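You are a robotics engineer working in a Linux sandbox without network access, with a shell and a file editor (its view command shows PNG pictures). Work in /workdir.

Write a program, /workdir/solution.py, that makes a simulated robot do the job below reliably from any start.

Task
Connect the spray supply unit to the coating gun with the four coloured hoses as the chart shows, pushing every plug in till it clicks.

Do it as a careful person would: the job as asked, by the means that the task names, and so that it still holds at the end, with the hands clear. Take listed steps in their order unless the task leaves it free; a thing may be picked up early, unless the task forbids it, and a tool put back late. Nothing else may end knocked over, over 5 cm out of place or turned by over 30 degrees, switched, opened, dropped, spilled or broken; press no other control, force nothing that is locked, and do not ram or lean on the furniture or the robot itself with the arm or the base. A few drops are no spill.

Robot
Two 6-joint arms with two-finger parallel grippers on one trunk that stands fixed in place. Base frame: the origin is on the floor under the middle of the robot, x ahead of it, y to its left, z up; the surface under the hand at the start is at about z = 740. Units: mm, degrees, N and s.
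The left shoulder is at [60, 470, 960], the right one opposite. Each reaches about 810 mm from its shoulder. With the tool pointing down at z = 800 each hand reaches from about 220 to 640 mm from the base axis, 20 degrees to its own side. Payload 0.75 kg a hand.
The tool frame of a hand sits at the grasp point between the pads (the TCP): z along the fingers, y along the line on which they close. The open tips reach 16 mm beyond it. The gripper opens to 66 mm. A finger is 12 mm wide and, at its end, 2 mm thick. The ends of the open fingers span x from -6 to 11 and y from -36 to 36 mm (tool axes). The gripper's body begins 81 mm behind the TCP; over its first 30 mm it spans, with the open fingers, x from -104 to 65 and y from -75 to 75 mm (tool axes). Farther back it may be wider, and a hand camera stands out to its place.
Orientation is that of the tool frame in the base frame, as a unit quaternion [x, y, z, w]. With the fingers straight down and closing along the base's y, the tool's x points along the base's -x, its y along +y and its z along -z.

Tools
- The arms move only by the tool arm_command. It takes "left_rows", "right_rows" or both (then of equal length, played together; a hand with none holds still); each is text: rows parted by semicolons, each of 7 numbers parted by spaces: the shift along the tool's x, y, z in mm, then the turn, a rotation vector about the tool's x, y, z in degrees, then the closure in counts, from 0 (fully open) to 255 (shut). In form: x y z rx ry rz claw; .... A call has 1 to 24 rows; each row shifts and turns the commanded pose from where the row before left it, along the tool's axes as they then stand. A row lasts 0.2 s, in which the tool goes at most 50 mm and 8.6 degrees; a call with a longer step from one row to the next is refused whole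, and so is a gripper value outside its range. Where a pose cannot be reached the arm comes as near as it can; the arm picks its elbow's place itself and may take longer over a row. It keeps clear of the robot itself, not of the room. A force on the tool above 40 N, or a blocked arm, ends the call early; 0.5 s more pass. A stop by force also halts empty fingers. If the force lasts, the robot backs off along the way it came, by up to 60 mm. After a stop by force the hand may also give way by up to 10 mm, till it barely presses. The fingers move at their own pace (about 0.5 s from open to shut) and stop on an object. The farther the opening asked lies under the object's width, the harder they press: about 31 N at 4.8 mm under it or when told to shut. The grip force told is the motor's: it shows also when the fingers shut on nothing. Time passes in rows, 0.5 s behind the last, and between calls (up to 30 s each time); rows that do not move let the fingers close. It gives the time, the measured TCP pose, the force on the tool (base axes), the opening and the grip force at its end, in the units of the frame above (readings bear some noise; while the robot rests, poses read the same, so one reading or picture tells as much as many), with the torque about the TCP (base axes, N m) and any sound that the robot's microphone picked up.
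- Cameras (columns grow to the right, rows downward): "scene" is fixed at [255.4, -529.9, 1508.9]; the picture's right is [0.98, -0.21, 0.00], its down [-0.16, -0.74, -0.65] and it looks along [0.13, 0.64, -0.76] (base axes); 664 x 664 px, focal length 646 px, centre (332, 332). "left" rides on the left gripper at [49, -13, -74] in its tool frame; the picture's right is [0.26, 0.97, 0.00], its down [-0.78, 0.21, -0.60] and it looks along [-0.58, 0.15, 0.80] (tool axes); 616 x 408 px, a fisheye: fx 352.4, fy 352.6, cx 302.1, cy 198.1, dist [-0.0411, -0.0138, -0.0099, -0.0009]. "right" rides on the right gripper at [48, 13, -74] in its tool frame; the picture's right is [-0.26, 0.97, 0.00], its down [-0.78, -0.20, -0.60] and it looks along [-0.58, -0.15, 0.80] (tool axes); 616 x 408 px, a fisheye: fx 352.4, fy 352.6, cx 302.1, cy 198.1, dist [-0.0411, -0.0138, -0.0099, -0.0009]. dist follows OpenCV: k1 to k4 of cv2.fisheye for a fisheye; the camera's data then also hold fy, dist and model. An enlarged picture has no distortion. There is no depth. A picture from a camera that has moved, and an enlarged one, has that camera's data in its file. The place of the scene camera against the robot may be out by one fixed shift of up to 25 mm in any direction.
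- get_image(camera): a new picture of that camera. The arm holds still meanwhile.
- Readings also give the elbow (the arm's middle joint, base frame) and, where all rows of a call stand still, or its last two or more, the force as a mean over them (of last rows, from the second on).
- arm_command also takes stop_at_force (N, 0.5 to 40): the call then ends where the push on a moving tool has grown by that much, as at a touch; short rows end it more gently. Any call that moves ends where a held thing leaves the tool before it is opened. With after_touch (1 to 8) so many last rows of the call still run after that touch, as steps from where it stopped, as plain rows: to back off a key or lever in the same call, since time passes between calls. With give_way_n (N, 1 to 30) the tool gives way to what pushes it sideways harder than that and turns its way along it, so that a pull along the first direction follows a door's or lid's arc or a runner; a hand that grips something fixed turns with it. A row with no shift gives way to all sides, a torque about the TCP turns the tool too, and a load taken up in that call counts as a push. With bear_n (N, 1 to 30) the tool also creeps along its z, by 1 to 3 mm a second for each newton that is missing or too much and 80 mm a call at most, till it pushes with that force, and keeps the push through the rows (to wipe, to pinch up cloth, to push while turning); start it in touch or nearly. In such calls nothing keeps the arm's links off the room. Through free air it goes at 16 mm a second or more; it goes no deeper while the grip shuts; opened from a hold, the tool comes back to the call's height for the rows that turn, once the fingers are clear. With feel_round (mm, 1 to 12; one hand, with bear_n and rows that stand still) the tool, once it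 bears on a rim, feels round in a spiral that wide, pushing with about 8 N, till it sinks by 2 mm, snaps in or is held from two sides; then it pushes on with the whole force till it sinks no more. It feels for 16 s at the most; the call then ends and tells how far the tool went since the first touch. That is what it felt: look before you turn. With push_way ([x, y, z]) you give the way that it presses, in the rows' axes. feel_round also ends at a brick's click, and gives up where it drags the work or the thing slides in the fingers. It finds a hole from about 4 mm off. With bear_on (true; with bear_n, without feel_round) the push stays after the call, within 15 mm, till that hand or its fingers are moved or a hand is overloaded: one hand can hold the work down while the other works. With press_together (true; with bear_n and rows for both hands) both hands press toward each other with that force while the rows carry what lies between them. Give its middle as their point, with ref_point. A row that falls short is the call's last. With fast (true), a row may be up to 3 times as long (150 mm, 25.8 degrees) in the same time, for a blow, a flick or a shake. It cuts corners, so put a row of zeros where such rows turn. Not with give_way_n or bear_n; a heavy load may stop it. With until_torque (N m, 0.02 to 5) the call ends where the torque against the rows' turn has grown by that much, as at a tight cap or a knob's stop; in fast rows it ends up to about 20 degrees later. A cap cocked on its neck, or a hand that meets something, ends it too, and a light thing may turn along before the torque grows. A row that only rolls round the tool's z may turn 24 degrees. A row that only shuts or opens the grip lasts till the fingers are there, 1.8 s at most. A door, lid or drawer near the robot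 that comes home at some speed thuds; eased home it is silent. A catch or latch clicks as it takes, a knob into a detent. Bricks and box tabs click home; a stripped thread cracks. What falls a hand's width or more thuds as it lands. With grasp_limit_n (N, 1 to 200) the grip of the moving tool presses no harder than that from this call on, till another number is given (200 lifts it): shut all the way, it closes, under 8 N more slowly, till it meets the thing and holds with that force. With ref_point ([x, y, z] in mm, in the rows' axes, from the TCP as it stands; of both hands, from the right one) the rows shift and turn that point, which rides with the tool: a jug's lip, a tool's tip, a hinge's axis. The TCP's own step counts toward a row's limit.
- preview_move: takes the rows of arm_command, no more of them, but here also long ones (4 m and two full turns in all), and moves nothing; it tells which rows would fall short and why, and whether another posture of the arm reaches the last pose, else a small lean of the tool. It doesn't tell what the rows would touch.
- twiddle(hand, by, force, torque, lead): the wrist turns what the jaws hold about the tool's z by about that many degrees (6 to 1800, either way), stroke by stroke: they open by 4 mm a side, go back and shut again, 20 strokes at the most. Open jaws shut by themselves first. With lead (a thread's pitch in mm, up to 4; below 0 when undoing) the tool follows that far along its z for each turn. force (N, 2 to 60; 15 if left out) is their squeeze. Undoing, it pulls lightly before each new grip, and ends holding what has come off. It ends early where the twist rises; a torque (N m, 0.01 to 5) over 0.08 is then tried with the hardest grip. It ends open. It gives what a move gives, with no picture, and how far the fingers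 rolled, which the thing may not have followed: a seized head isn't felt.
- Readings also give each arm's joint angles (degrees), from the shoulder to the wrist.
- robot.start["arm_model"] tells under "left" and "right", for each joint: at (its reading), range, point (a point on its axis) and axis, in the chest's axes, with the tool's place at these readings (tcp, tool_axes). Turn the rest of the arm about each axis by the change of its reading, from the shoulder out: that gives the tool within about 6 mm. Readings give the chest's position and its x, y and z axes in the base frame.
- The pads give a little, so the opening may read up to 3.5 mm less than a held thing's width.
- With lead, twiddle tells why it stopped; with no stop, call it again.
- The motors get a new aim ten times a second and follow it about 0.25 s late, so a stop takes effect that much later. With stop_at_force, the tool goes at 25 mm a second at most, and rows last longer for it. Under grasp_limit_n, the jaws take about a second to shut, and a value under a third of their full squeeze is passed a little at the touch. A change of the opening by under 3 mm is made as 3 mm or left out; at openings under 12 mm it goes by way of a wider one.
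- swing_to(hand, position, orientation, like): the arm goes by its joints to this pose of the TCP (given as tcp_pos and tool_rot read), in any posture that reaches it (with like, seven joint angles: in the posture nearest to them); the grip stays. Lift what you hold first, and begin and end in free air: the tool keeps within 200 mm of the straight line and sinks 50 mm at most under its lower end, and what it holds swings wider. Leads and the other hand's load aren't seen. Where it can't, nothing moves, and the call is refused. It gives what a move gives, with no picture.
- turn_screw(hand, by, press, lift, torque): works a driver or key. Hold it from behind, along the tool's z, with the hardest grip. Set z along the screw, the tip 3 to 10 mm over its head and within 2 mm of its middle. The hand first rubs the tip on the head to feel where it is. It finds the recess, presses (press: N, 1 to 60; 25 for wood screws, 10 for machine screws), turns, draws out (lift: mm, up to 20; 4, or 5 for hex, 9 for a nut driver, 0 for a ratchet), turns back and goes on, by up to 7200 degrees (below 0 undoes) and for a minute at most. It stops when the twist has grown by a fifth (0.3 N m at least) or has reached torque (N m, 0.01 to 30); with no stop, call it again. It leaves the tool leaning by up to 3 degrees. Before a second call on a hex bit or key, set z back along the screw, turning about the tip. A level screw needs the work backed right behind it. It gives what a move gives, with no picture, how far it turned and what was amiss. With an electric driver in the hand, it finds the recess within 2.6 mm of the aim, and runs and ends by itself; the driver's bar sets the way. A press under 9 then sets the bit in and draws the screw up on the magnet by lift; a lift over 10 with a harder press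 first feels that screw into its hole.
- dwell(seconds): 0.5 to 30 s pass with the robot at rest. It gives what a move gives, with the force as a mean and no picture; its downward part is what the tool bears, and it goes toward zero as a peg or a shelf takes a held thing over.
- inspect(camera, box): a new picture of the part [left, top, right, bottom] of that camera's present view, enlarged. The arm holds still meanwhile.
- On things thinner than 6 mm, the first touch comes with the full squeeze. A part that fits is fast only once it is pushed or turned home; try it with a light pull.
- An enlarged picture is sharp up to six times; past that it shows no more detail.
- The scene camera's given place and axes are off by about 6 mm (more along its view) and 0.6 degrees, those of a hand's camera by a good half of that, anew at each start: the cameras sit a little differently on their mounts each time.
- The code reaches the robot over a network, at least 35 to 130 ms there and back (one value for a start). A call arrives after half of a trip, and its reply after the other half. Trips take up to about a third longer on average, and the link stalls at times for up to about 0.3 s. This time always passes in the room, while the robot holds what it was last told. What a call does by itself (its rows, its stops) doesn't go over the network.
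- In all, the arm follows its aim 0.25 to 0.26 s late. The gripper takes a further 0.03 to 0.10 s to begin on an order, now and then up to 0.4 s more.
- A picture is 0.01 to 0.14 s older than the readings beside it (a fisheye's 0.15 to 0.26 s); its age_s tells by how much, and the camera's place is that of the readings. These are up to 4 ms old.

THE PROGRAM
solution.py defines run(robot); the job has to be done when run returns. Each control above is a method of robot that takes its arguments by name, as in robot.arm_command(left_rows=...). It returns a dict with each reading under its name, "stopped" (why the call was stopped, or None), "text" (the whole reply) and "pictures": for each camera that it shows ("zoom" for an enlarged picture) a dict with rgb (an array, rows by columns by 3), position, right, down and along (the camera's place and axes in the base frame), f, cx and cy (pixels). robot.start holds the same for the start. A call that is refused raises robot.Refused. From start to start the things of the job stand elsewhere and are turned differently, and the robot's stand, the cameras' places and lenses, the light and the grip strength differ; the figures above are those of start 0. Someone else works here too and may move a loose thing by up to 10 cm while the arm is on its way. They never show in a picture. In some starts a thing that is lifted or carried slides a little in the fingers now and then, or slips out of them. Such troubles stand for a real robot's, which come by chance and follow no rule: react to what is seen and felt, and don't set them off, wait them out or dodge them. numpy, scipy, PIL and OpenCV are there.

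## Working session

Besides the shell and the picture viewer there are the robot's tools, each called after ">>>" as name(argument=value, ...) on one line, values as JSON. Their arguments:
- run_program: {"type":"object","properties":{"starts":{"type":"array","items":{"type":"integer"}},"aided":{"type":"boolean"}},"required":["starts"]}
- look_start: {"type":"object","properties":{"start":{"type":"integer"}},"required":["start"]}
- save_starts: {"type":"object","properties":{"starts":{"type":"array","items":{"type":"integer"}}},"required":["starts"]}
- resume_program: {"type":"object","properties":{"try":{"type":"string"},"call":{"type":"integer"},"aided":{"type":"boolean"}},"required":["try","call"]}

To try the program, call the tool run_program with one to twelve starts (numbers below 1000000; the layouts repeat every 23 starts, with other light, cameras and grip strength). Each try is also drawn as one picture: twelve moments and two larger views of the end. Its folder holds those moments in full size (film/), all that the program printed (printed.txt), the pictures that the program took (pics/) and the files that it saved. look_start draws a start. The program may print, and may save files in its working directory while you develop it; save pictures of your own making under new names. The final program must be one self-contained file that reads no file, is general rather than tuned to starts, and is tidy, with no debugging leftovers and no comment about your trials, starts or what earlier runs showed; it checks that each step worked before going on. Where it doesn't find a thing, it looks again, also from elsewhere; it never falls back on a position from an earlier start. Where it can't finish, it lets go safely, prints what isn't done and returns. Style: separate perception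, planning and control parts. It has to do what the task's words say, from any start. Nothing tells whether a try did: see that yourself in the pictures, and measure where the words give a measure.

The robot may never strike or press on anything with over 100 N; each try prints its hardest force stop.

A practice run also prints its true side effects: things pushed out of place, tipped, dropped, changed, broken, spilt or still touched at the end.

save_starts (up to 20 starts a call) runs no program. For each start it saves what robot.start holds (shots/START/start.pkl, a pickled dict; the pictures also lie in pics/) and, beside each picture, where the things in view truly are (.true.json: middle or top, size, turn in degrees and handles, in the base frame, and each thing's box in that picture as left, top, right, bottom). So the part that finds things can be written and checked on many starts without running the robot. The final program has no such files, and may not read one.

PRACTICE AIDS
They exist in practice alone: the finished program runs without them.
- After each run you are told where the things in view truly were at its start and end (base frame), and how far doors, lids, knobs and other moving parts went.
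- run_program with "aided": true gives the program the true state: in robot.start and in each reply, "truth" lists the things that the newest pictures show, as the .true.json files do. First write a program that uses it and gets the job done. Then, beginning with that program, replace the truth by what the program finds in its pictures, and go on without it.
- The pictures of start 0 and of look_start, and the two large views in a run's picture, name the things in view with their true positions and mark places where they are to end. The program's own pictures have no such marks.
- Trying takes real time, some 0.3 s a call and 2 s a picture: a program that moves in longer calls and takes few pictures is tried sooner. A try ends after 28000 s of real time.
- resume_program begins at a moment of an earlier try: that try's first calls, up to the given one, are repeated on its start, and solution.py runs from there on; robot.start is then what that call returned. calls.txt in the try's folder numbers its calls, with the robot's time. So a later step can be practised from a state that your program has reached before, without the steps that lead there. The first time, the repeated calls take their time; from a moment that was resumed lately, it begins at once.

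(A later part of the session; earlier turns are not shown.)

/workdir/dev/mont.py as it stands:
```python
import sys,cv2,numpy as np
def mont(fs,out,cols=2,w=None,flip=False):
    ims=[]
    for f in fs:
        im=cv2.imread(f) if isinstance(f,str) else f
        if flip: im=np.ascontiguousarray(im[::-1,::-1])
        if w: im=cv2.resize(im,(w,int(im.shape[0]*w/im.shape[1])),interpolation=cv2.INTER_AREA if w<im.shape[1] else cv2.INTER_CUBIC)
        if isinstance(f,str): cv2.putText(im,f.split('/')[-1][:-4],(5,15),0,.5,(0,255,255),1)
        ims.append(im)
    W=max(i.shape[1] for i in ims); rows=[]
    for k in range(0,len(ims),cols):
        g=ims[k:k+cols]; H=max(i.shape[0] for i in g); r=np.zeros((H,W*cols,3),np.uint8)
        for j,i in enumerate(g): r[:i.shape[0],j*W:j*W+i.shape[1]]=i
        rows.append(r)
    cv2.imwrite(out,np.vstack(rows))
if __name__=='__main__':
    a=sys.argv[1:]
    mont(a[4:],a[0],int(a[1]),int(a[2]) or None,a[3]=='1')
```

```bash
cd /workdir; cat parts/12_bench.py parts/30_arm.py parts/90_dev.py
```

```text
# ----- Hoses

def clutter(view, colour, plug, boxes):
    """What else lies round a plug: points on the tops of the other hoses and plugs."""
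    steps = np.arange(-64, 64.1, 1.0)
    level = lying([*plug.p[:2], plug.p[2] - 3], plug.heading)
    local = grid(steps, steps, [0]).reshape(len(steps), len(steps), 3)
    points = level.place(local)
    body = Box(np.array([-PLUG_HALF, -HEX_RADIUS, -HEX_RADIUS]), np.array([PLUG_HALF, HEX_RADIUS, HEX_RADIUS]))
    seen = view.shows(points, boxes) & ~hidden_by(body.planes(1.0), plug.local(view.eye), plug.local(points))
    own_hose = (local[..., 0] < -15) & (np.abs(local[..., 1]) < 3 - 0.2 * local[..., 0])
    pixels = view.project(points)
    found = []
    for name, image in view.colours.items():
        covered = (sample(image, pixels) > 0.6) & seen & ~(own_hose & (name == colour))
        inside = cv2.distanceTransform(covered.astype(np.uint8), cv2.DIST_L2, 3)
        thick = cv2.dilate((inside > 6).astype(np.uint8), np.ones((9, 9), np.uint8))
        top = np.where(thick, np.minimum(6 + 2 * inside, 15), np.minimum(3 + 2 * inside, 7)) - 4.5
        found.append((points + top[..., None] * Z_AXIS)[::2, ::2][inside[::2, ::2] > 1.2])
    return np.vstack(found)


def lies_on(view, colour, plug):
    """Whether a hose of this colour covers a part of the plug, across it or along one of its edges."""
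    side = unit_vector(np.cross(plug.R[:, 0], plug.p - view.eye))
    lines = grid(np.linspace(-7.3, 7.3, 9), np.arange(-5, 12)).reshape(9, -1, 2) @ np.array([side, plug.R[:, 0]])
    return (sample(view.colours[colour], view.project(plug.p + lines)) > 0.6).mean(1).max() > 0.33


def hose_traces(view, points, boxes):
    """For each colour, how wide the hose shows in each row of points, and where its middle lies in that row."""
    pixels, seen = view.project(points), view.shows(points, boxes)
    traces = {}
    for colour, image in view.colours.items():
        covered = ((sample(image, pixels) > 0.5) & seen).astype(np.uint8)
        covered = cv2.morphologyEx(covered, cv2.MORPH_OPEN, np.ones((2, 2)))
        _, parts, sizes, _ = cv2.connectedComponentsWithStats(covered)
        covered = (parts > 0) & (sizes[parts, cv2.CC_STAT_HEIGHT] > 25)
        widths = covered.sum(1)
        traces[colour] = widths, (covered * points[..., 0]).sum(1) / widths.clip(1)
    return traces


def crossings(view, middle, boxes):
    """Where loose hoses cross near the middle: the upper one's colour, the lower one's and the y of the place."""
    ys, xs = np.arange(-180, 181.0), np.arange(-145, 146.0)
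    points = middle + grid(ys, xs, [5]).reshape(len(ys), len(xs), 3)[..., [1, 0, 2]]
    traces, found = hose_traces(view, points, boxes), []
    for upper, lower in itertools.permutations(traces, 2):
        (over, first), (under, second) = traces[upper], traces[lower]
        apart = np.flatnonzero((over > 4) & (under > 4) & (np.abs(np.abs(first - second) - 14) < 8))
        for a, b in zip(apart, apart[1:]):
            if (first - second)[a] * (first - second)[b] < 0 and over[a:b].min() > 3 > under[a:b].min():
                found.append((upper, lower, middle[1] + ys[(a + b) // 2]))
    return found


# ----- The bench

def socket_row(view, unit):
    """The longest row of the unit's sockets in the view, from left to right. The supply unit has the light face."""
    found = []
    for ahead in (140, 175, 220, 275, 340):
        rings = find_rings(view, np.array([view.eye[0] + ahead, view.eye[1], SOCKET_Z]), (300, 80))
        found += [ring for ring in view.at_height(view.project(rings), SOCKET_Z)
                  if 0.8 < (ring[0] - view.eye[0]) / ahead < 1.25
                  and all(np.linalg.norm(ring - other) > 15 for other in found)]
    rings = []
    for ring in sorted(found, key=lambda point: -point[1]):
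        light, beside = (np.median(sample(view.tone[..., 1], view.project(ring + grid([0], ys, [-2, 0, 2]))))
                         for ys in ([-7, 7], [-20, 20]))
        if (beside > 0.88 * light) == (unit == 'supply'):
            rings.append(ring)
    rows = []
    for ring in rings:
        row = next((row for row in rows if abs(row[-1][1] - ring[1] - SOCKET_PITCH) < 6
                    and abs(row[-1][0] - ring[0]) < 11), None)
        if row is None:
            rows.append([ring])
        else:
            row.append(ring)
    return np.array(max(rows, key=len, default=[]))


def known_rings(view, sockets):
    """Which of a row of sockets the view shows, and where."""
    rings = find_rings(view, sockets.mean(0), (115, 45))[:6]
    if not len(rings):
        return [], []
    offsets = (rings[:, None] - sockets).reshape(-1, 3)
    gaps = np.linalg.norm(rings[:, None] - sockets - offsets[:, None, None], axis=-1)
    best = gaps[np.argmax((gaps < 6).sum((1, 2)) - np.linalg.norm(offsets, axis=1) / 40)]
    indices = np.flatnonzero(best.min(0) < 6)
    return indices, rings[best.argmin(0)[indices]]


def sharpened(view, rings, unit):
    """The rings' places after a fit of their outlines, where that fits."""
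    fits = [fit_ring(view, ring, RING_RADIUS[unit], [6, 6, 6]) for ring in rings]
    return np.array([place if support > 0.4 else ring for ring, (place, support) in zip(rings, fits)])


class Bench:
    """Where the two units stand, and how each arm truly lies against its readings."""
    ERRORS = np.array([1.2, 0.8, 1.2, 3.5, 2, 2.5, 1.5, 1.5, 2, 0.35, 0.35, 0.35])  # see Chain.corrected

    def __init__(self, start):
        self.middles = {}
        self.chains = {side: Chain(start, side) for side in ('left', 'right')}
        self.mounts, self.sightings = {}, []

    def socket(self, unit, index):
        return np.array([*self.middles[unit], SOCKET_Z]) + np.multiply.outer(1.5 - index, SOCKET_PITCH * Y_AXIS)

    def boxes(self):
        boxes = []
        for unit, (x, y) in self.middles.items():
            for set_back, height in ((0, UNIT_HEIGHT[unit]), UNIT_TOP_LOAD[unit]):
                boxes.append(Box(np.array([x + set_back, y - UNIT_HALF_WIDTH + set_back, TABLE - 50]),
                                 np.array([x + UNIT_DEPTH, y + UNIT_HALF_WIDTH - set_back, TABLE + height])))
        return boxes

    def add_rings(self, side, view, unit, indices, rings):
        """Takes in some of a unit's rings as a hand saw them (all of them the first time), and fits everything anew."""
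        self.middles.setdefault(unit, rings.mean(0)[:2])
        self.mounts[side] = view.mount
        self.sightings.append((side, view, unit, np.array(indices), view.project(rings)))
        units, given = list(self.middles), [chain.given for chain in self.chains.values()]
        count = 2 * len(self.ERRORS)

        def misses(values):
            errors = values[:count].reshape(2, -1) * self.ERRORS
            self.chains = {chain.side: chain.corrected(error) for chain, error in zip(given, errors)}
            self.middles = dict(zip(units, values[count:].reshape(-1, 2)))
            parts = [values[:count], np.diff(values[count::2]) / 2]  # the units stand side by side
            for seen_by, seen, name, sockets, pixels in self.sightings:
                hand = self.chains[seen_by].forward(seen.joints)[0]
                moved = View(seen.picture, hand, self.mounts[seen_by], seen.opening)
                miss = moved.project(self.socket(name, sockets)) - pixels
                parts += [(miss - miss.mean(0)).ravel() / 0.5, miss.mean(0) / 0.9]
            return np.concatenate(parts)

        first = np.r_[np.zeros(count), np.ravel([self.middles[name] for name in units])]
        rough = least_squares(misses, first).x
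        misses(least_squares(misses, rough, loss='soft_l1', f_scale=2.0).x)


# ======================================================================================================
# Control
# ======================================================================================================

class Setback(Exception):
    """A step did not work out."""


def pose_in(reply, side):
    return Pose(np.array(reply[f'{side}_tcp_pos'], float), Rotation.from_quat(reply[f'{side}_tool_rot']).as_matrix())


def camera_in(picture):
    axes = np.transpose([picture['right'], picture['down'], picture['along']])
    return Pose(np.array(picture['position'], float), Rotation.from_matrix(axes).as_matrix())


class Lags:
    """How far each joint trails its command: by a sag, and by friction against the way it last went."""

    def __init__(self):
        self.values = np.array([[0, -0.45, 0.05, 0, 0, 0], [0.22, 1.15, 0.5, 0.22, 0.22, 0.2]]).T
        self.doubts = np.tile(np.diag([0.3, 0.15]) ** 2, (6, 1, 1))

    def expected(self, ways):
        return self.values[:, 0] + ways * self.values[:, 1]

    def learn(self, seen, ways, travel):
        """A Kalman filter for each joint."""
        self.doubts += np.diag([0.02, 0.008]) ** 2 * (1 + travel / 3)
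        for k in np.flatnonzero(ways):
            slope = np.array([1, ways[k]])
            gain = self.doubts[k] @ slope / (slope @ self.doubts[k] @ slope + 0.1 ** 2)
            self.values[k] += gain * np.clip(seen[k] - slope @ self.values[k], -1, 1)
            self.doubts[k] -= np.outer(gain, slope @ self.doubts[k])
        self.values[:, 1] = self.values[:, 1].clip(0.05)


class Arm:
    """One arm with its gripper and camera. Poses are the true ones, as far as the bench knows them."""
    STIFFNESS = np.array([2.8, 2.8, 2.8, 1.5, 2.4, 2.8])  # of the joints, in N m per degree
    LONGEST_TURN = 15.0  # of a joint, in one row

    def __init__(self, robot, side, bench):
        self.robot, self.side, self.bench = robot, side, bench
        self.lags = Lags()
        self.sounds, self.finger_views = [], []
        self.take_in(robot.start)
        self.command, self.asked_opening = self.read, FULL_OPENING
        self.given_mount = self.mount = self.read.inverse() @ camera_in(robot.start['pictures'][side])
        self.cast = colour_cast(View(robot.start['pictures'][side], self.read, self.mount, self.opening))

    @property
    def chain(self):
        return self.bench.chains[self.side]

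    @property
    def pose(self):
        return self.chain.forward(self.joints)[0]

    def command_for(self, joints):
        return self.chain.given.forward(joints)[0]

    def call(self, control, **arguments):
        try:
            return getattr(self.robot, control)(**arguments)
        except self.robot.Refused as refusal:
            raise Setback(f'the robot refused a call: {refusal}') from refusal

    def take_in(self, reply):
        self.read = pose_in(reply, self.side)
        self.joints = self.chain.given.solve(self.read, np.array(reply[f'{self.side}_joint angles'])[Chain.MOVING])[0]
        self.opening = reply[f'{self.side}_opening']
        self.force = np.array(reply[f'{self.side}_force'])
        self.stopped = reply['stopped']
        self.sounds += re.findall(r'heard: (.*)', reply['text'])

    def view_of(self, picture):
        joints = self.chain.given.solve(camera_in(picture) @ self.given_mount.inverse(), self.joints)[0]
        return View(picture, self.chain.forward(joints)[0], self.mount, self.opening, joints, self.cast)

    def find_fingers(self, picture):
        """Takes in one more picture of the open fingers, which show where the camera truly sits. Returns its view."""
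        self.finger_views.append(View(picture, Pose(np.zeros(3)), self.given_mount, self.opening))
        self.mount = measure_mount(self.finger_views)
        return self.view_of(picture)

    def look(self, points=None):
        """A new picture; with points, an enlarged one of the part that holds them."""
        if points is None:
            return self.view_of(self.call('get_image', camera=self.side)['pictures'][self.side])
        whole = View(self.robot.start['pictures'][self.side], self.pose, self.mount, self.opening)
        pixels = whole.project(points)
        half = np.clip(np.ptp(pixels, axis=0).max() / 2 + 4, 52, whole.size.min() / 2 - 1)
        middle = np.clip((pixels.min(0) + pixels.max(0)) / 2, half, whole.size - half)
        box = [int(value) for value in (*(middle - half), *(middle + half))]
        return self.view_of(self.call('inspect', camera=self.side, box=box)['pictures']['zoom'])

    def rows(self, start, commands, longest=45.0, widest=8.3):
        claw = round(255 * (1 - self.asked_opening / FULL_OPENING))
        rows = []
        for before, command in zip([start, *commands], commands):
            step = before.inverse() @ command
            count = int(max(np.linalg.norm(step.p) / longest, np.linalg.norm(turn_of(step.R)) / widest)) + 1
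            part = turn_of(step.R) / count
            rows += [' '.join(f'{value:.3f}' for value in (*step.p @ turn(k * part) / count, *part)) + f' {claw}'
                     for k in range(count)]
        return rows

    def send(self, commands):
        """Commands these poses, a row each, and holds the last for one more. Returns whether all rows ran."""
        rows, self.command = self.rows(self.command, [*commands, commands[-1]]), commands[-1]
        for first in range(0, len(rows), 24):
            reply = self.call('arm_command', **{f'{self.side}_rows': ';'.join(rows[first:first + 24])})
            self.take_in(reply)
            if self.stopped or 'out of reach' in reply['text']:
                self.command = self.read
                return False
        return True

    def course(self, stops, stride):
        """The commands that take the hand through these poses: each joint is led by as much as it is going to trail.

        Also returns each joint's last angle, and how far it goes since it last turns back.
        """
        stops, joints = [self.pose, *stops], self.joints
        runs, commands = np.zeros(6), []
        for pose in (pose for a, b in zip(stops, stops[1:]) for pose in self.chain.between(a, b, stride)):
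            last, (joints, _) = joints, self.chain.solve(pose, joints)
            step = joints - last
            runs = np.where(step * runs >= 0, runs + step, np.where(np.abs(step) > 0.04, step, runs))
            lead = self.lags.expected(np.sign(runs) * (np.abs(runs) > 0.04))
            between = np.linspace(last, joints, int(np.abs(step).max() / self.LONGEST_TURN) + 2)[1:]
            commands += [self.command_for(each + lead) for each in between]
        return commands, joints, runs

    def can_go(self, *stops):
        """Whether the robot would let the hand get to the last of these poses."""
        commands = self.course(stops, 60.0)[0]
        rows = self.rows(self.command, commands[::-(len(commands) // 20 + 1)][::-1], 500, 90)
        reply = self.call('preview_move', **{f'{self.side}_rows': ';'.join(rows)})
        return not re.search(rf'row {len(rows)}\b', reply['text'])

    def move(self, *stops, stride=30.0):
        before = self.joints
        commands, joints, runs = self.course(stops, stride)
        complete = self.send(commands)
        if self.stopped:
            raise Setback(f'the {self.side} arm was stopped: {self.stopped}')
        ways = np.sign(runs) * (np.abs(runs) > 0.04)
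        seen = self.chain.given.solve(self.command, joints)[0] - self.joints
        if not complete or np.abs(seen - self.lags.expected(ways)).max() > 2.5:
            self.relax()
            if np.linalg.norm(self.pose.p - stops[-1].p) > 25:
                raise Setback(f'the {self.side} arm did not get to its place')
            return
        moved, direct = self.joints - before, np.abs(joints - before - runs) < 0.01
        went = np.where(direct & (np.abs(moved) > 0.06), np.sign(moved), ways * (direct | (np.abs(runs) > 0.5)))
        self.lags.learn(seen, went, np.abs(moved).sum())

    def reach(self, pose, within, point=np.zeros(3)):
        """Goes slowly to the pose, and corrects till the point (in the tool frame) is that near its place."""
        for _ in range(4):
            self.move(pose, stride=10.0)
            miss = np.linalg.norm(self.pose.place(point) - pose.place(point))
            if miss < within:
                return
        if miss > within + 3:
            raise Setback(f'the {self.side} arm did not get to its place')

    def push(self, pose, point, force):
        """Aims at the pose, pushes the point (in the tool frame) ahead with the force for a moment, and eases off."""
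        joints = self.chain.solve(pose, self.joints)[0]
        slopes = self.chain.forward(joints)[1]
        ways = np.clip(3000 * np.linalg.pinv(slopes)[:, 0], -1, 1) * np.sign(force)
        levers = slopes[0] + np.cross(slopes[3:].T, pose.R @ point)[:, 0] / Chain.HAND_LENGTH
        pressing = self.command_for(joints + self.lags.expected(ways) + levers / 1000 * force / self.STIFFNESS)
        self.send([pressing] * 4 + [self.command_for(joints + self.lags.expected(0))])

    def travel(self, goal, boxes):
        self.move(*route(self.chain, self.pose, goal, max(self.opening, self.asked_opening), boxes))

    def grip(self, opening):
        self.asked_opening = opening
        self.send([self.command] * 2)

    def relax(self):
        """Takes the push off the joints."""
        self.send([self.command_for(self.joints + self.lags.expected(0))])
        self.anchor()

    def anchor(self):
        """Gives the robot the present command as an absolute pose, since a hard contact may have changed its own."""
        with suppress(self.robot.Refused):
            self.take_in(self.robot.swing_to(hand=self.side, position=self.command.p.tolist(),
                                             orientation=Rotation.from_matrix(self.command.R).as_quat().tolist(),
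                                             like=np.insert(self.joints, 2, 0).tolist()))

    def heard(self, sound):
        return any(sound in each for each in self.sounds)


# ---- development hooks
import pickle, time, traceback, os
np.set_printoptions(suppress=True, precision=1, linewidth=200)
_log = open('log.txt', 'w', buffering=1)
_S = dict(n=0, truth=None, t=0, calls=0)
def LOG(*a): print('%5.1f #%d' % (_S['t'], _S['calls']), *a, file=_log)
def _dots(im, uv, col=(255, 0, 255), r=1.2):
    for u in np.reshape(uv, (-1, 2)):
        if np.abs(u).max() < 5000: cv2.circle(im, (int(round(u[0] * 16)), int(round(u[1] * 16))), int(r * 16), col, -1, cv2.LINE_AA, 4)
    return im
def _im(v):
    if '_dbg' not in v.picture:
        v.picture['_dbg'] = v.picture['rgb'][..., ::-1].copy()
    return v.picture['_dbg']
def _save(v): cv2.imwrite('v%03d.jpg' % v.picture.get('_n', 0), _im(v)[::-1, ::-1])
def _tr(v, colour, p):
    t = v.picture.get('_truth')
    if isinstance(t, dict): t = t.get('things', t)
    c = [o for o in t or [] if o['name'] == colour + ' hose plug']
    if not c: return ''
    o = min(c, key=lambda o: np.linalg.norm(np.array(o['centre']) - p))
    return 'TRUE %s yaw %s tilt %s ERR %s' % (o['centre'], o['yaw'] + 90, o['tilt'], p - o['centre'])
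def _wrap(owner, name, after=None, before=None):
    get = owner.__getitem__ if isinstance(owner, dict) else lambda n: getattr(owner, n)
    f = get(name)
    def g(*a, **k):
        if before: before(*a, **k)
        r = f(*a, **k)
        if after: after(r, *a, **k)
        return r
    if isinstance(owner, dict): owner[name] = g
    else: setattr(owner, name, g)
def _plug(r, v, colour, prior, *a):
    p, su, ma = r; loc = v.hand.inverse() @ p
    LOG('  fit_plug v%d' % v.picture.get('_n', 0), colour, p.p, 'head %.1f tilt %.1f' % (p.heading, np.degrees(np.arcsin(p.R[2, 0]))), 'moved', p.p - prior.p, 'inhand', loc.p, 'pitch %.1f sup %.2f match %.2f' % (np.degrees(np.arcsin(loc.R[2, 0])), su, ma), _tr(v, colour, p.p))
    _dots(_im(v), v.project(p.place(plug_outline(v, p)[:, :3]))); _save(v)
def _plugs(r, v, colour, *a):
    for p, m in r:
        LOG('  found v%d' % v.picture.get('_n', 0), colour, p.p, 'head %.0f match %.2f' % (p.heading, m), _tr(v, colour, p.p))
        _dots(_im(v), v.project(p.place(np.array([[x, 0, 0.] for x in (0, 10, 20, 25, 30)]))), (0, 255, 255))
    _save(v)
def _ring(r, v, guess, radius, spread, *a):
    if spread[0] == 6: LOG('  fit_ring v%d' % v.picture.get('_n', 0), r[0], 'guess', guess, 'sup %.2f' % r[1])
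    v.picture['_sup'] = max(v.picture.get('_sup', 0), r[1]); _S['sup'] = v.picture['_sup']
    if spread[0] < 6 and r[1] < v.picture['_sup']: return
    _dots(_im(v), v.project(arc(r[0], radius, Y_AXIS, Z_AXIS, np.arange(0, 360, 15))[:, :3]), (255, 0, 0)); _save(v)
def _rings(r, v, *a):
    _dots(_im(v), v.project(r), (0, 255, 0), 2); _save(v)
def _clut(r, v, *a):
    _dots(_im(v), v.project(r), (0, 128, 255), .6); _save(v)
_G = globals()
_wrap(_G, 'fit_plug', _plug); _wrap(_G, 'find_plugs', _plugs); _wrap(_G, 'fit_ring', _ring); _wrap(_G, 'find_rings', _rings); _wrap(_G, 'clutter', _clut)
_wrap(_G, 'socket_row', lambda r, v, u: LOG('  row', u, np.reshape(r, (-1, 3))[:, :2].ravel()))
_wrap(_G, 'measure_mount', lambda r, v: LOG('  mount', r.p))
_wrap(_G, 'find_in_socket', _plugs); _wrap(_G, 'stand_out', lambda r, v, c, s, *a: LOG('  stand_out', c, '%.1f' % r))
_wrap(_G, 'likeness', lambda r, *a: _S.setdefault('lk', []).append(round(float(r), 2))); _wrap(_G, 'read_column', lambda r, *a: LOG('  column', r and {k: int(v) for k, v in r.items()}, _S.pop('lk')))
_wrap(_G, 'chart_fields', lambda r, *a: LOG('  fields', [(c, p.mean((0, 1))) for c, p in r.items()]))
_wrap(_G, 'plan_spot', lambda r, *a: LOG('  spot', r and (r.p, r.heading)))
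_wrap(Bench, 'add_rings', lambda r, b, *a: LOG('  bench', b.middles, a[0], a[3], 'off', b.chains[a[0]].given.rest - b.chains[a[0]].rest, (b.chains[a[0]].given.tool.inverse() @ b.chains[a[0]].tool).p))
def _mv(r, arm, *stops, **k):
    g = stops[-1]
    LOG(' ', arm.side[0], 'move', g.p, arm.chain.angles(g), 'err', arm.pose.p - g.p, turn_of(arm.pose.R @ g.R.T), 'F', arm.force, 'open', arm.opening)
_wrap(Arm, 'move', _mv)
def _push(r, arm, g, pt, f):
    q = arm.chain.solve(g, arm.joints)[0]; h = _S.get('home') or g
    LOG(' ', arm.side[0], 'push', f, 'off', arm.pose.p - h.p, turn_of(arm.pose.R @ h.R.T), 'dq', np.round(10 * (arm.joints - q)), 'F', arm.force, arm.sounds, arm.stopped or '')
_wrap(Arm, 'push', _push)
_wrap(Arm, 'can_go', lambda r, arm, *s: r or LOG('  CANNOT GO', arm.side, s[-1].p, arm.chain.angles(s[-1]), _S['text'][:230]))
_raw = open('raw.txt', 'w', buffering=1)
def _take(r, arm, reply):
    if not hasattr(arm, 'command'): return
    c = arm.chain.given.solve(arm.command, arm.joints)[0]; sl = arm.chain.forward(arm.joints)[1]
    arm.tau = sl.T @ np.r_[arm.force / 1000, np.array(reply[arm.side + '_moment']) / Chain.HAND_LENGTH]
    arm.dq = c - arm.joints
    _raw.write(' '.join([str(_S['calls']), '01'[arm.side == 'right'], '01'[bool(arm.stopped)]] + ['%.3f' % x for x in (*arm.joints, *arm.dq, *arm.tau, *arm.force)]) + '\n')
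_wrap(Arm, 'take_in', _take)
_wrap(Arm, 'grip', lambda r, arm, o: LOG(' ', arm.side[0], 'grip', o, arm.opening))
_wrap(Arm, 'relax', lambda r, arm: LOG(' ', arm.side[0], 'relax', arm.pose.p, arm.force))
def _look(v, arm, *a):
    v.picture['_cast'] = v.cast
    pickle.dump(({k: x for k, x in v.picture.items() if k not in ('_dbg', 'rgb')}, v.hand.p, v.hand.R, v.mount.p, v.mount.R, v.opening, arm.side, {k: m for k, m in arm.bench.middles.items()}), open('v%03d.pkl' % v.picture['_n'], 'wb'))
    cv2.imwrite('r%03d.png' % v.picture['_n'], v.picture['rgb'][..., ::-1]); _save(v)
_wrap(Arm, 'look', _look)
_wrap(Job, 'plan', lambda r, j, l, o, *a: LOG('  plan', r.side, r.grasp, 'cost %.1f' % r.cost, r.plugs_in, len(o)))
_wrap(Job, 'connect', before=lambda j, l, s: LOG('CONNECT', l, l.tries, 'PRESHIFT' * bool(s)))
_wrap(_G, 'crossings', lambda r, *a: LOG('  crossings', r))
_wrap(_G, 'slide_free', lambda r, *a: r.any() and LOG('  SLIDE', r))
_wrap(Arm, 'anchor', before=lambda arm: _S.update(before=arm.read.p), after=lambda r, arm: np.linalg.norm(arm.read.p - _S['before']) > 2 and LOG('  anchor moved', arm.read.p - _S['before']))
_wrap(Job, 'push_home', before=lambda j, arm, grip, socket, roll: _S.update(home=plugging_pose(grip, socket, roll)) or LOG('  PUSH socket', socket, 'sup %.2f' % _S.get('sup', 0), 'vs bench', socket - min((l.socket for l in j.links), key=lambda s: np.linalg.norm(s - socket)), 'roll %.0f' % roll, 'grip', grip.p, arm.chain.angles(grip)))
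_print = print
class _Cut(BaseException): pass
def print(*a, **k):
    _print(*a, **k)
    if 'file' not in k:
        LOG('PRINT', *a); _S['prints'] = _S.get('prints', 0) + 1
def _enc(o):
    if isinstance(o, _Robot): return ('@robot',)
    if isinstance(o, Bench) and _S.get('inb'): return ('@bench',)
    if isinstance(o, View): return None
    if isinstance(o, Chain): return ('@chain', o.side, o.rest, o.tool.p, o.tool.R)
    if type(o).__name__ in _G and type(o) is _G[type(o).__name__] and type(o).__module__ == Pose.__module__:
        return ('@obj', type(o).__name__, {k: _enc(v) for k, v in o.__dict__.items() if k not in ('sightings', 'finger_views', 'mounts', 'other', 'under', 'pinned_by')})
    if isinstance(o, dict): return {k: _enc(v) for k, v in o.items()}
    if isinstance(o, list): return [_enc(v) for v in o]
    return o
def _dec(o, robot):
    if isinstance(o, tuple) and o and isinstance(o[0], str):
        if o[0] == '@robot': return robot
        if o[0] == '@chain':
            c = Chain(robot.start, o[1]).corrected(np.zeros(12)); c.rest = o[2]; c.tool = Pose(o[3], o[4]); return c
        if o[0] == '@obj':
            x = object.__new__(_G[o[1]]); x.__dict__.update({k: _dec(v, robot) for k, v in o[2].items()}); return x
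    if isinstance(o, dict): return {k: _dec(v, robot) for k, v in o.items()}
    if isinstance(o, list): return [_dec(v, robot) for v in o]
    return o
def _dump(name):
    def f(job, *a):
        pickle.dump((name, _enc(job), _enc(list(a)), dict(_S, truth=None, home=None)), open('s%03d.pkl' % _S['calls'], 'wb'))
    return f
for _n in ('connect', 'push_home'): _wrap(Job, _n, before=_dump(_n))
def _load(robot, folder, call):
    name, job, args, S = pickle.load(open(f'/workdir/runs/{folder}/s{call:03d}.pkl', 'rb'))
    robot.start = pickle.load(open(f'/workdir/runs/{folder}/start.pkl', 'rb'))
    _S.update(calls=S['calls'], t=S['t'])
    job = _dec(job, robot); args = _dec(args, robot); job.bench.sightings = []
    for arm in job.arms.values(): arm.bench = job.bench
    for a, b in zip(job.links[::2], job.links[1::2]): a.other, b.other, a.under, b.under, a.pinned_by, b.pinned_by = b, a, set(), set(), set(), set()
    return job, [job.arms[a.side] if isinstance(a, Arm) else next(l for l in job.links if str(l) == str(a)) if isinstance(a, Link) else a for a in args]
class _Robot:
    def __init__(s, r): s._r = r; s.start = r.start; s.Refused = r.Refused
    def __getattr__(s, name):
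        def f(**k):
            if _S.get('prints', 0) >= MAXPRINT or time.time() - _S['t0'] > MAXTIME: raise _Cut()
            t = time.time()
            r = getattr(s._r, name)(**k); _S['calls'] += 1; _S['t'] = r.get('t', _S['t'])
            _T[name] = _T.get(name, np.zeros(2)) + [1, time.time() - t]
            for p in (r.get('pictures') or {}).values():
                p['_n'] = _S['calls']; p['_truth'] = r.get('truth')
            _S['text'] = r['text']; h = re.findall(r'heard: .*', r['text'])
            h += re.findall(r'out of reach.*', r['text']) if name == 'arm_command' else []
            if h or r.get('stopped'): LOG('   ', h, r.get('stopped'))
            return r
        return f
_run = run; _T = {}
MAXPRINT, MAXTIME = 12, 2600
def run(robot):
    _S['t0'] = time.time(); robot = _Robot(robot)
    try:
        if 'experiment' in _G: experiment(robot)
        else: _run(robot)
    except _Cut: _print('CUT')
    except Exception: _print(traceback.format_exc())
    if 'arm_model' in robot.start: pickle.dump({k: v for k, v in robot.start.items()}, open('start.pkl', 'wb'))
    _print('real %.0f s from %s, sim %.0f s, %d calls' % (time.time() - _S['t0'], time.strftime('%H:%M:%S', time.gmtime(_S['t0'])), _S['t'], _S['calls']), _T)
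```

```bash
cd /workdir; ls runs | tail -14; grep "CONNECT\|PRINT\|plan \|stand_out" runs/052_start1121/log.txt | cut -c1-230 | head -90; grep "PRINT\|stand_out" runs/052_start1125/log.txt | cut -c1-200
```

```text
051_start1113
051_start1118
052_start1114
052_start1115
052_start1116
052_start1117
052_start1119
052_start1120
052_start1121
052_start1122
052_start1124
052_start1125
052_start1126
052_start1146
 82.1 #47 CONNECT white hose to socket 4 of the supply unit 1 PRESHIFT
 82.1 #48   plan left Grasp(skew=0, pitch=0, roll=0, along=0, opening=26) cost 0.0 False 0
 86.9 #52   plan left Grasp(skew=0, pitch=0, roll=0, along=0, opening=26) cost 0.0 False 0
112.1 #67 CONNECT yellow hose to socket 1 of the gun unit 1 
112.1 #67   plan right Grasp(skew=0, pitch=22, roll=0, along=-3, opening=28) cost 0.4 True 0
119.9 #72   plan right Grasp(skew=0, pitch=22, roll=0, along=-3, opening=28) cost 0.4 True 183
164.9 #98 CONNECT white hose to socket 2 of the gun unit 1 
172.1 #102   plan right Grasp(skew=0, pitch=22, roll=0, along=-3, opening=28) cost 0.0 True 0
177.4 #106   plan right Grasp(skew=0, pitch=22, roll=0, along=-3, opening=28) cost 0.0 True 114
212.2 #128 CONNECT red hose to socket 4 of the gun unit 1 
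212.2 #128   plan right Grasp(skew=0, pitch=22, roll=0, along=-3, opening=28) cost 0.0 True 0
220.3 #133   plan right Grasp(skew=0, pitch=22, roll=0, along=-3, opening=28) cost 0.0 True 202
254.1 #154 CONNECT red hose to socket 3 of the supply unit 1 
254.1 #155   plan left Grasp(skew=0, pitch=22, roll=0, along=-3, opening=28) cost 0.0 True 0
258.3 #159   plan left Grasp(skew=0, pitch=22, roll=0, along=-3, opening=28) cost 0.0 True 25
294.3 #182 CONNECT blue hose to socket 3 of the gun unit 1 
294.3 #183   plan right Grasp(skew=0, pitch=22, roll=0, along=-3, opening=28) cost 0.0 True 0
299.6 #187   plan right Grasp(skew=0, pitch=22, roll=0, along=-3, opening=28) cost 0.0 True 0
332.3 #208 CONNECT blue hose to socket 1 of the supply unit 1 
332.3 #209   plan left Grasp(skew=-20, pitch=38, roll=0, along=-7, opening=28) cost 5.3 True 0
335.9 #213   plan left Grasp(skew=-20, pitch=38, roll=0, along=-7, opening=28) cost 4.0 True 24
368.1 #234 CONNECT white hose to socket 4 of the supply unit 2 
368.1 #235   plan left Grasp(skew=0, pitch=22, roll=0, along=-3, opening=28) cost 0.0 True 0
374.4 #239   plan left Grasp(skew=0, pitch=22, roll=0, along=-3, opening=28) cost 0.1 True 0
428.7 #275 CONNECT yellow hose to socket 2 of the supply unit 1 
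428.7 #276   plan left Grasp(skew=0, pitch=22, roll=0, along=-3, opening=28) cost 0.0 True 0
433.4 #278 PRINT yellow hose to socket 2 of the supply unit: the plug is no longer where it was seen
467.9 #296 CONNECT yellow hose to socket 2 of the supply unit 2 
467.9 #297   plan left Grasp(skew=0, pitch=22, roll=0, along=-3, opening=28) cost 0.0 True 0
472.5 #299 PRINT yellow hose to socket 2 of the supply unit: the plug is no longer where it was seen
507.1 #317 CONNECT yellow hose to socket 2 of the supply unit 3 
507.1 #318   plan left Grasp(skew=0, pitch=22, roll=0, along=-3, opening=28) cost 0.0 True 0
512.8 #320 PRINT yellow hose to socket 2 of the supply unit: the plug is no longer where it was seen
547.9 #338 CONNECT yellow hose to socket 2 of the supply unit 4 
547.9 #339   plan left Grasp(skew=0, pitch=22, roll=0, along=-3, opening=22) cost 1.0 True 0
553.8 #341 PRINT yellow hose to socket 2 of the supply unit: the plug is no longer where it was seen
588.7 #359 CONNECT yellow hose to socket 2 of the supply unit 5 
588.7 #360   plan left Grasp(skew=0, pitch=38, roll=0, along=-3, opening=28) cost 1.1 True 0
593.5 #362 PRINT yellow hose to socket 2 of the supply unit: the plug is no longer where it was seen
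606.8 #370 CONNECT yellow hose to socket 2 of the supply unit 6 
606.8 #371   plan left Grasp(skew=15, pitch=15, roll=-30, along=-31, opening=15) cost 14.6 False 0
611.0 #375   plan left Grasp(skew=180, pitch=-15, roll=30, along=-31, opening=15) cost 17.5 False 153
643.1 #392 PRINT yellow hose to socket 2 of the supply unit: the fingers are 0 mm apart, so they do not hold the plug
651.3 #395 CONNECT yellow hose to socket 2 of the supply unit 7 
651.3 #395   plan right Grasp(skew=0, pitch=15, roll=-30, along=-31, opening=15) cost 13.3 False 0
662.5 #400   plan right Grasp(skew=0, pitch=15, roll=-38, along=-31, opening=15) cost 9.7 False 58
696.2 #420 CONNECT yellow hose to socket 2 of the supply unit 8 
696.2 #420   plan left Grasp(skew=-20, pitch=22, roll=0, along=-3, opening=28) cost 2.8 True 0
706.3 #423 PRINT yellow hose to socket 2 of the supply unit: the plug is no longer where it was seen
709.0 #425 CONNECT yellow hose to socket 2 of the supply unit 9 
709.0 #426   plan left Grasp(skew=-20, pitch=22, roll=-10, along=-7, opening=28) cost 7.3 True 0
714.1 #430   plan left Grasp(skew=10, pitch=np.float64(1.787533669992115), roll=-18, along=-7, opening=28) cost 6.3 True 234
750.8 #456   stand_out blue 2.0
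750.8 #457   stand_out yellow 1.7
750.8 #458   stand_out red 2.1
750.8 #459   stand_out white 2.3
764.2 #463   stand_out blue 1.4
764.2 #464   stand_out yellow inf
764.2 #465   stand_out red 1.3
764.2 #466   stand_out white 1.6
771.2 #469   stand_out blue 1.3
771.2 #470   stand_out yellow inf
771.2 #471   stand_out red nan
771.2 #472   stand_out white 1.0
778.1 #475   stand_out blue 1.5
778.1 #476   stand_out yellow nan
778.1 #477   stand_out red 1.7
778.1 #478   stand_out white 1.8
784.8 #481   stand_out blue 1.6
784.8 #482   stand_out yellow inf
784.8 #483   stand_out red 1.6
784.8 #484   stand_out white 1.4
784.8 #484 PRINT yellow hose to socket 1 of the gun unit: the plug is no longer home
803.9 #491 CONNECT yellow hose to socket 1 of the gun unit 2 
803.9 #492   plan left Grasp(skew=0, pitch=30, roll=0, along=-3, opening=28) cost 1.9 True 0
808.2 #496   plan left Grasp(skew=20, pitch=22, roll=-10, along=-3, opening=28) cost 7.8 True 515
840.8 #515 PRINT yellow hose to socket 1 of the gun unit: the plug has moved too far in the fingers
843.7 #517 CONNECT yellow hose to socket 1 of the gun unit 3 
843.7 #518   plan left Grasp(skew=0, pitch=30, roll=0, along=-3, opening=28) cost 1.9 True 0
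848.0 #522   plan left Grasp(skew=0, pitch=30, roll=0, along=-3, opening=28) cost 1.9 True 411
882.0 #545   stand_out blue inf
882.0 #546   stand_out yellow 2.2
882.0 #547   stand_out red 2.5
882.0 #548   stand_out white 2.5
888.2 #551   stand_out blue inf
888.2 #552   stand_out yellow 2.9
888.2 #553   stand_out red 3.0
888.2 #554   stand_out white 2.5
894.0 #557   stand_out blue nan
894.0 #558   stand_out yellow 1.9
456.7 #303   stand_out blue 2.2
456.7 #304   stand_out yellow 2.9
456.7 #305   stand_out red 1.9
456.7 #306   stand_out white 2.1
464.2 #309   stand_out blue 0.1
464.2 #310   stand_out yellow 0.2
464.2 #311   stand_out red -0.4
464.2 #312   stand_out white 1.4
```

```bash
cd /workdir; grep -n "CONNECT white hose to socket 2" -A48 runs/052_start1125/log.txt | cut -c1-210 | grep -i "push\|snap\|grip\|pop\|CONNECT"; echo; sed -n '/#265/,/#297/p' runs/052_start1121/log.txt | cut -c1-200 | head -60; cd runs/052_start1121; ls v27*.jpg v28*.jpg v29*.jpg
```

```text
208:220.8 #135 CONNECT white hose to socket 2 of the gun unit 1 
223-241.6 #148   r grip 0 14.1
231-249.6 #155   PUSH socket [508.7 -25.2 792.5] sup 0.82 vs bench [-2.5  0.1  2. ] roll 20 grip [-7.3 -0.3 15.4] [-0.1 12.5  0. ]
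235-257.6 #159   r push 6 off [-5.9  1.8 -3.3] [-0.1  0.4 -0.2] dq [ 2.  7. -7.  0.  3.  4.] F [8.1 8.6 1.7] [] 
237-258.6 #160   r push 17 off [-5.4  1.9 -3.2] [-0.1  0.7 -0.3] dq [ 3.  5. -2.  1.  3.  6.] F [-4.7 -6.1  0.9] [] stopped in row 3 (right hand): the force on the tool passed its limit at 40 N (the readings ar
238-259.8 #161     ['heard: snap'] stopped in row 3 (right hand): the force on the tool passed its limit at 40 N (the readings are from after the stop); the commanded pose is now the measured one
239-259.8 #161   r push 20 off [-0.5  0.7  0.2] [ 0.2  0.5 -0.5] dq [-1.  5. -8.  4.  5.  3.] F [3.5 0.  0.4] ['snap'] stopped in row 3 (right hand): the force on the tool passed its limit at 40 N (the readings
240-261.2 #162   r grip 26 25.8
246-270.4 #167 CONNECT white hose to socket 4 of the supply unit 1 

v270.jpg
v272.jpg
v275.jpg
v278.jpg
v280.jpg
v282.jpg
v284.jpg
v286.jpg
v289.jpg
v291.jpg
v293.jpg
v296.jpg
v299.jpg
```

```bash
cd /workdir/runs/052_start1121; sed -n '/ #262 /,/ #299 /p' log.txt | cut -c1-190 | grep -v " move " | head -60; python ../../dev/mont.py ../../tmp/m.png 3 616 0 v278.jpg v282.jpg v289.jpg v296.jpg v299.jpg v370.jpg
```

```text
428.7 #275   found v275 yellow [385.4 160.7 748.5] head 53 match 0.94 
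428.7 #275 CONNECT yellow hose to socket 2 of the supply unit 1 
428.7 #276   plan left Grasp(skew=0, pitch=22, roll=0, along=-3, opening=28) cost 0.0 True 0
433.4 #278 PRINT yellow hose to socket 2 of the supply unit: the plug is no longer where it was seen
467.9 #296   found v296 yellow [383.1 161.3 748.5] head 57 match 0.72 
467.9 #296 CONNECT yellow hose to socket 2 of the supply unit 2 
467.9 #297   plan left Grasp(skew=0, pitch=22, roll=0, along=-3, opening=28) cost 0.0 True 0
472.5 #299 PRINT yellow hose to socket 2 of the supply unit: the plug is no longer where it was seen
```

View /workdir/tmp/m.png

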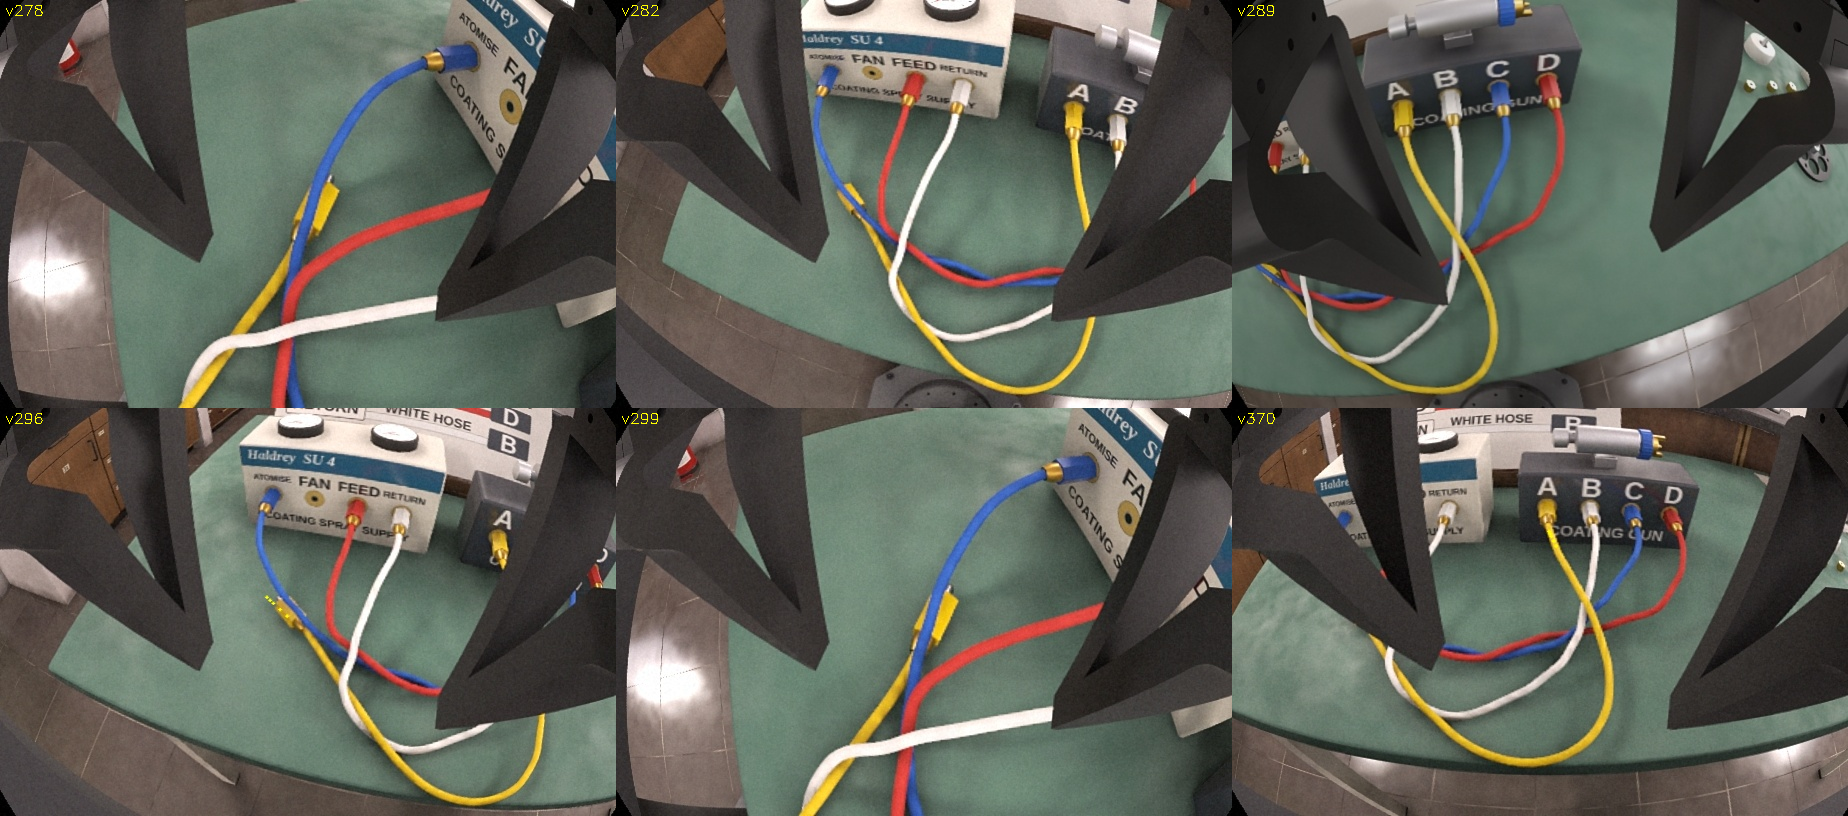

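```bash
cd /workdir/runs; for d in $(ls | grep -E "^0(4[0-9]|5[0-9])_start"); do s=${d##*start}; if [ $((s % 23)) = 17 ]; then echo "== $d"; grep "crossings \[(\|CONNECT\|PRINT" $d/log.txt | cut -c1-170 | sed 's/ hose to socket . of the//; s/np.float64//g; s/^ *[0-9.]* #[0-9]* *//' | head -18 | tr '\n' ';'; echo; fi; done; echo; echo "mutual crossings:"; for d in $(ls | grep -E "^0(47|50|51|52)_start"); do s=${d##*start}; c=$(grep "crossings \[(" $d/log.txt | grep -o "('[a-z]*', '[a-z]*', [a-z0-9.(-]*" | sed "s/np.float64(//; s/[(',]//g; s/\.[0-9]*//" | tr '\n' ';'); echo "$((s % 23)) $d $c"; done | sort -n | awk 'NF>2'
```

```text
== 040_start1029
crossings [('red', 'blue', (-148.07903266242266))];crossings [('red', 'blue', (-142.07903266242266))];CONNECT white supply unit 1 ;CONNECT white gun unit 1 ;CONNECT yellow gun unit 1 ;CONNECT yellow supply unit 1 ;CONNECT red gun unit 1 ;CONNECT red supply unit 1 ;CONNECT blue gun unit 1 ;CONNECT blue supply unit 1 ;
== 043_start1052
crossings [('red', 'blue', (-146.98894230141565))];CONNECT white supply unit 1 ;CONNECT white gun unit 1 ;CONNECT yellow gun unit 1 ;CONNECT yellow supply unit 1 ;CONNECT red gun unit 1 ;CONNECT red supply unit 1 ;CONNECT blue gun unit 1 ;CONNECT blue supply unit 1 ;
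== 050_start1098
crossings [('red', 'blue', (-144.7279026884827))];crossings [('white', 'yellow', (172.2720973115173))];CONNECT white supply unit 1 ;CONNECT white gun unit 1 ;CONNECT yellow gun unit 1 ;CONNECT yellow supply unit 1 ;CONNECT red gun unit 1 ;CONNECT red supply unit 1 ;CONNECT blue gun unit 1 ;CONNECT blue supply unit 1 ;
== 052_start1121
crossings [('red', 'blue', (-147.92757917566934))];crossings [('yellow', 'white', (115.07242082433066))];crossings [('white', 'yellow', (162.07242082433066))];CONNECT white supply unit 1 PRESHIFT;CONNECT yellow gun unit 1 ;CONNECT white gun unit 1 ;CONNECT red gun unit 1 ;CONNECT red supply unit 1 ;CONNECT blue gun unit 1 ;CONNECT blue supply unit 1 ;CONNECT white supply unit 2 ;CONNECT yellow supply unit 1 ;PRINT yellow supply unit: the plug is no longer where it was seen;CONNECT yellow supply unit 2 ;PRINT yellow supply unit: the plug is no longer where it was seen;CONNECT yellow supply unit 3 ;PRINT yellow supply unit: the plug is no longer where it was seen;CONNECT yellow supply unit 4 ;

mutual crossings:
0 047_start1081 white red 7;white blue -49;white red 12;
0 051_start1104 white red 7;white blue -49;white red 11;
2 047_start1083 blue red 8;blue red 11;
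2 051_start1106 blue red 8;
3 047_start1084 yellow blue -12;white yellow -65;yellow blue -5;blue white 85;blue white 99;
3 051_start1107 yellow blue -13;white yellow -65;white blue -52;blue white 87;blue white 100;
4 047_start1085 blue white 359;
4 051_start1108 blue white 358;
5 047_start1086 red white 168;red white 166;
5 051_start1109 red white 168;red white 167;
7 047_start1088 red blue -108;red blue -114;
7 051_start1111 red blue -108;red blue -108;red blue -115;
10 047_start1091 blue red 272;
10 052_start1114 blue red 274;
12 050_start1093 red blue 300;
12 052_start1116 red blue 301;
13 050_start1094 red blue 121;red blue 104;red white 227;
13 052_start1117 red blue 121;red blue 105;red white 231;
14 050_start1095 red blue 116;blue red 59;red blue 115;blue red 58;blue red 177;blue red 177;
14 051_start1118 blue red 57;red blue 116;blue red 57;blue red 180;blue red 177;
15 050_start1096 red blue -64;
15 051_start1096 red blue -64;red blue -65;
15 052_start1119 red blue -67;
16 050_start1097 blue red 95;blue red 94;
16 052_start1120 blue red 96;blue red 96;
17 050_start1098 red blue -144;white yellow 172;
17 052_start1121 red blue -147;yellow white 115;white yellow 162;
19 047_start1100 red blue 96;red blue 89;blue red 149;blue red 149;blue white 275;blue white 274;
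19 050_start1123 red blue 99;red blue 90;blue red 149;blue red 150;blue white 275;blue white 275;
19 052_start1146 red blue 97;red blue 88;blue red 148;blue red 148;blue white 273;blue white 271;
21 050_start1102 blue white -30;blue red 38;blue white -38;blue red 45;
21 052_start1125 blue white -30;blue red 38;blue white -37;blue red 46;
22 050_start1103 red blue -86;red blue -89;
22 052_start1126 red blue -87;red blue -89;
```

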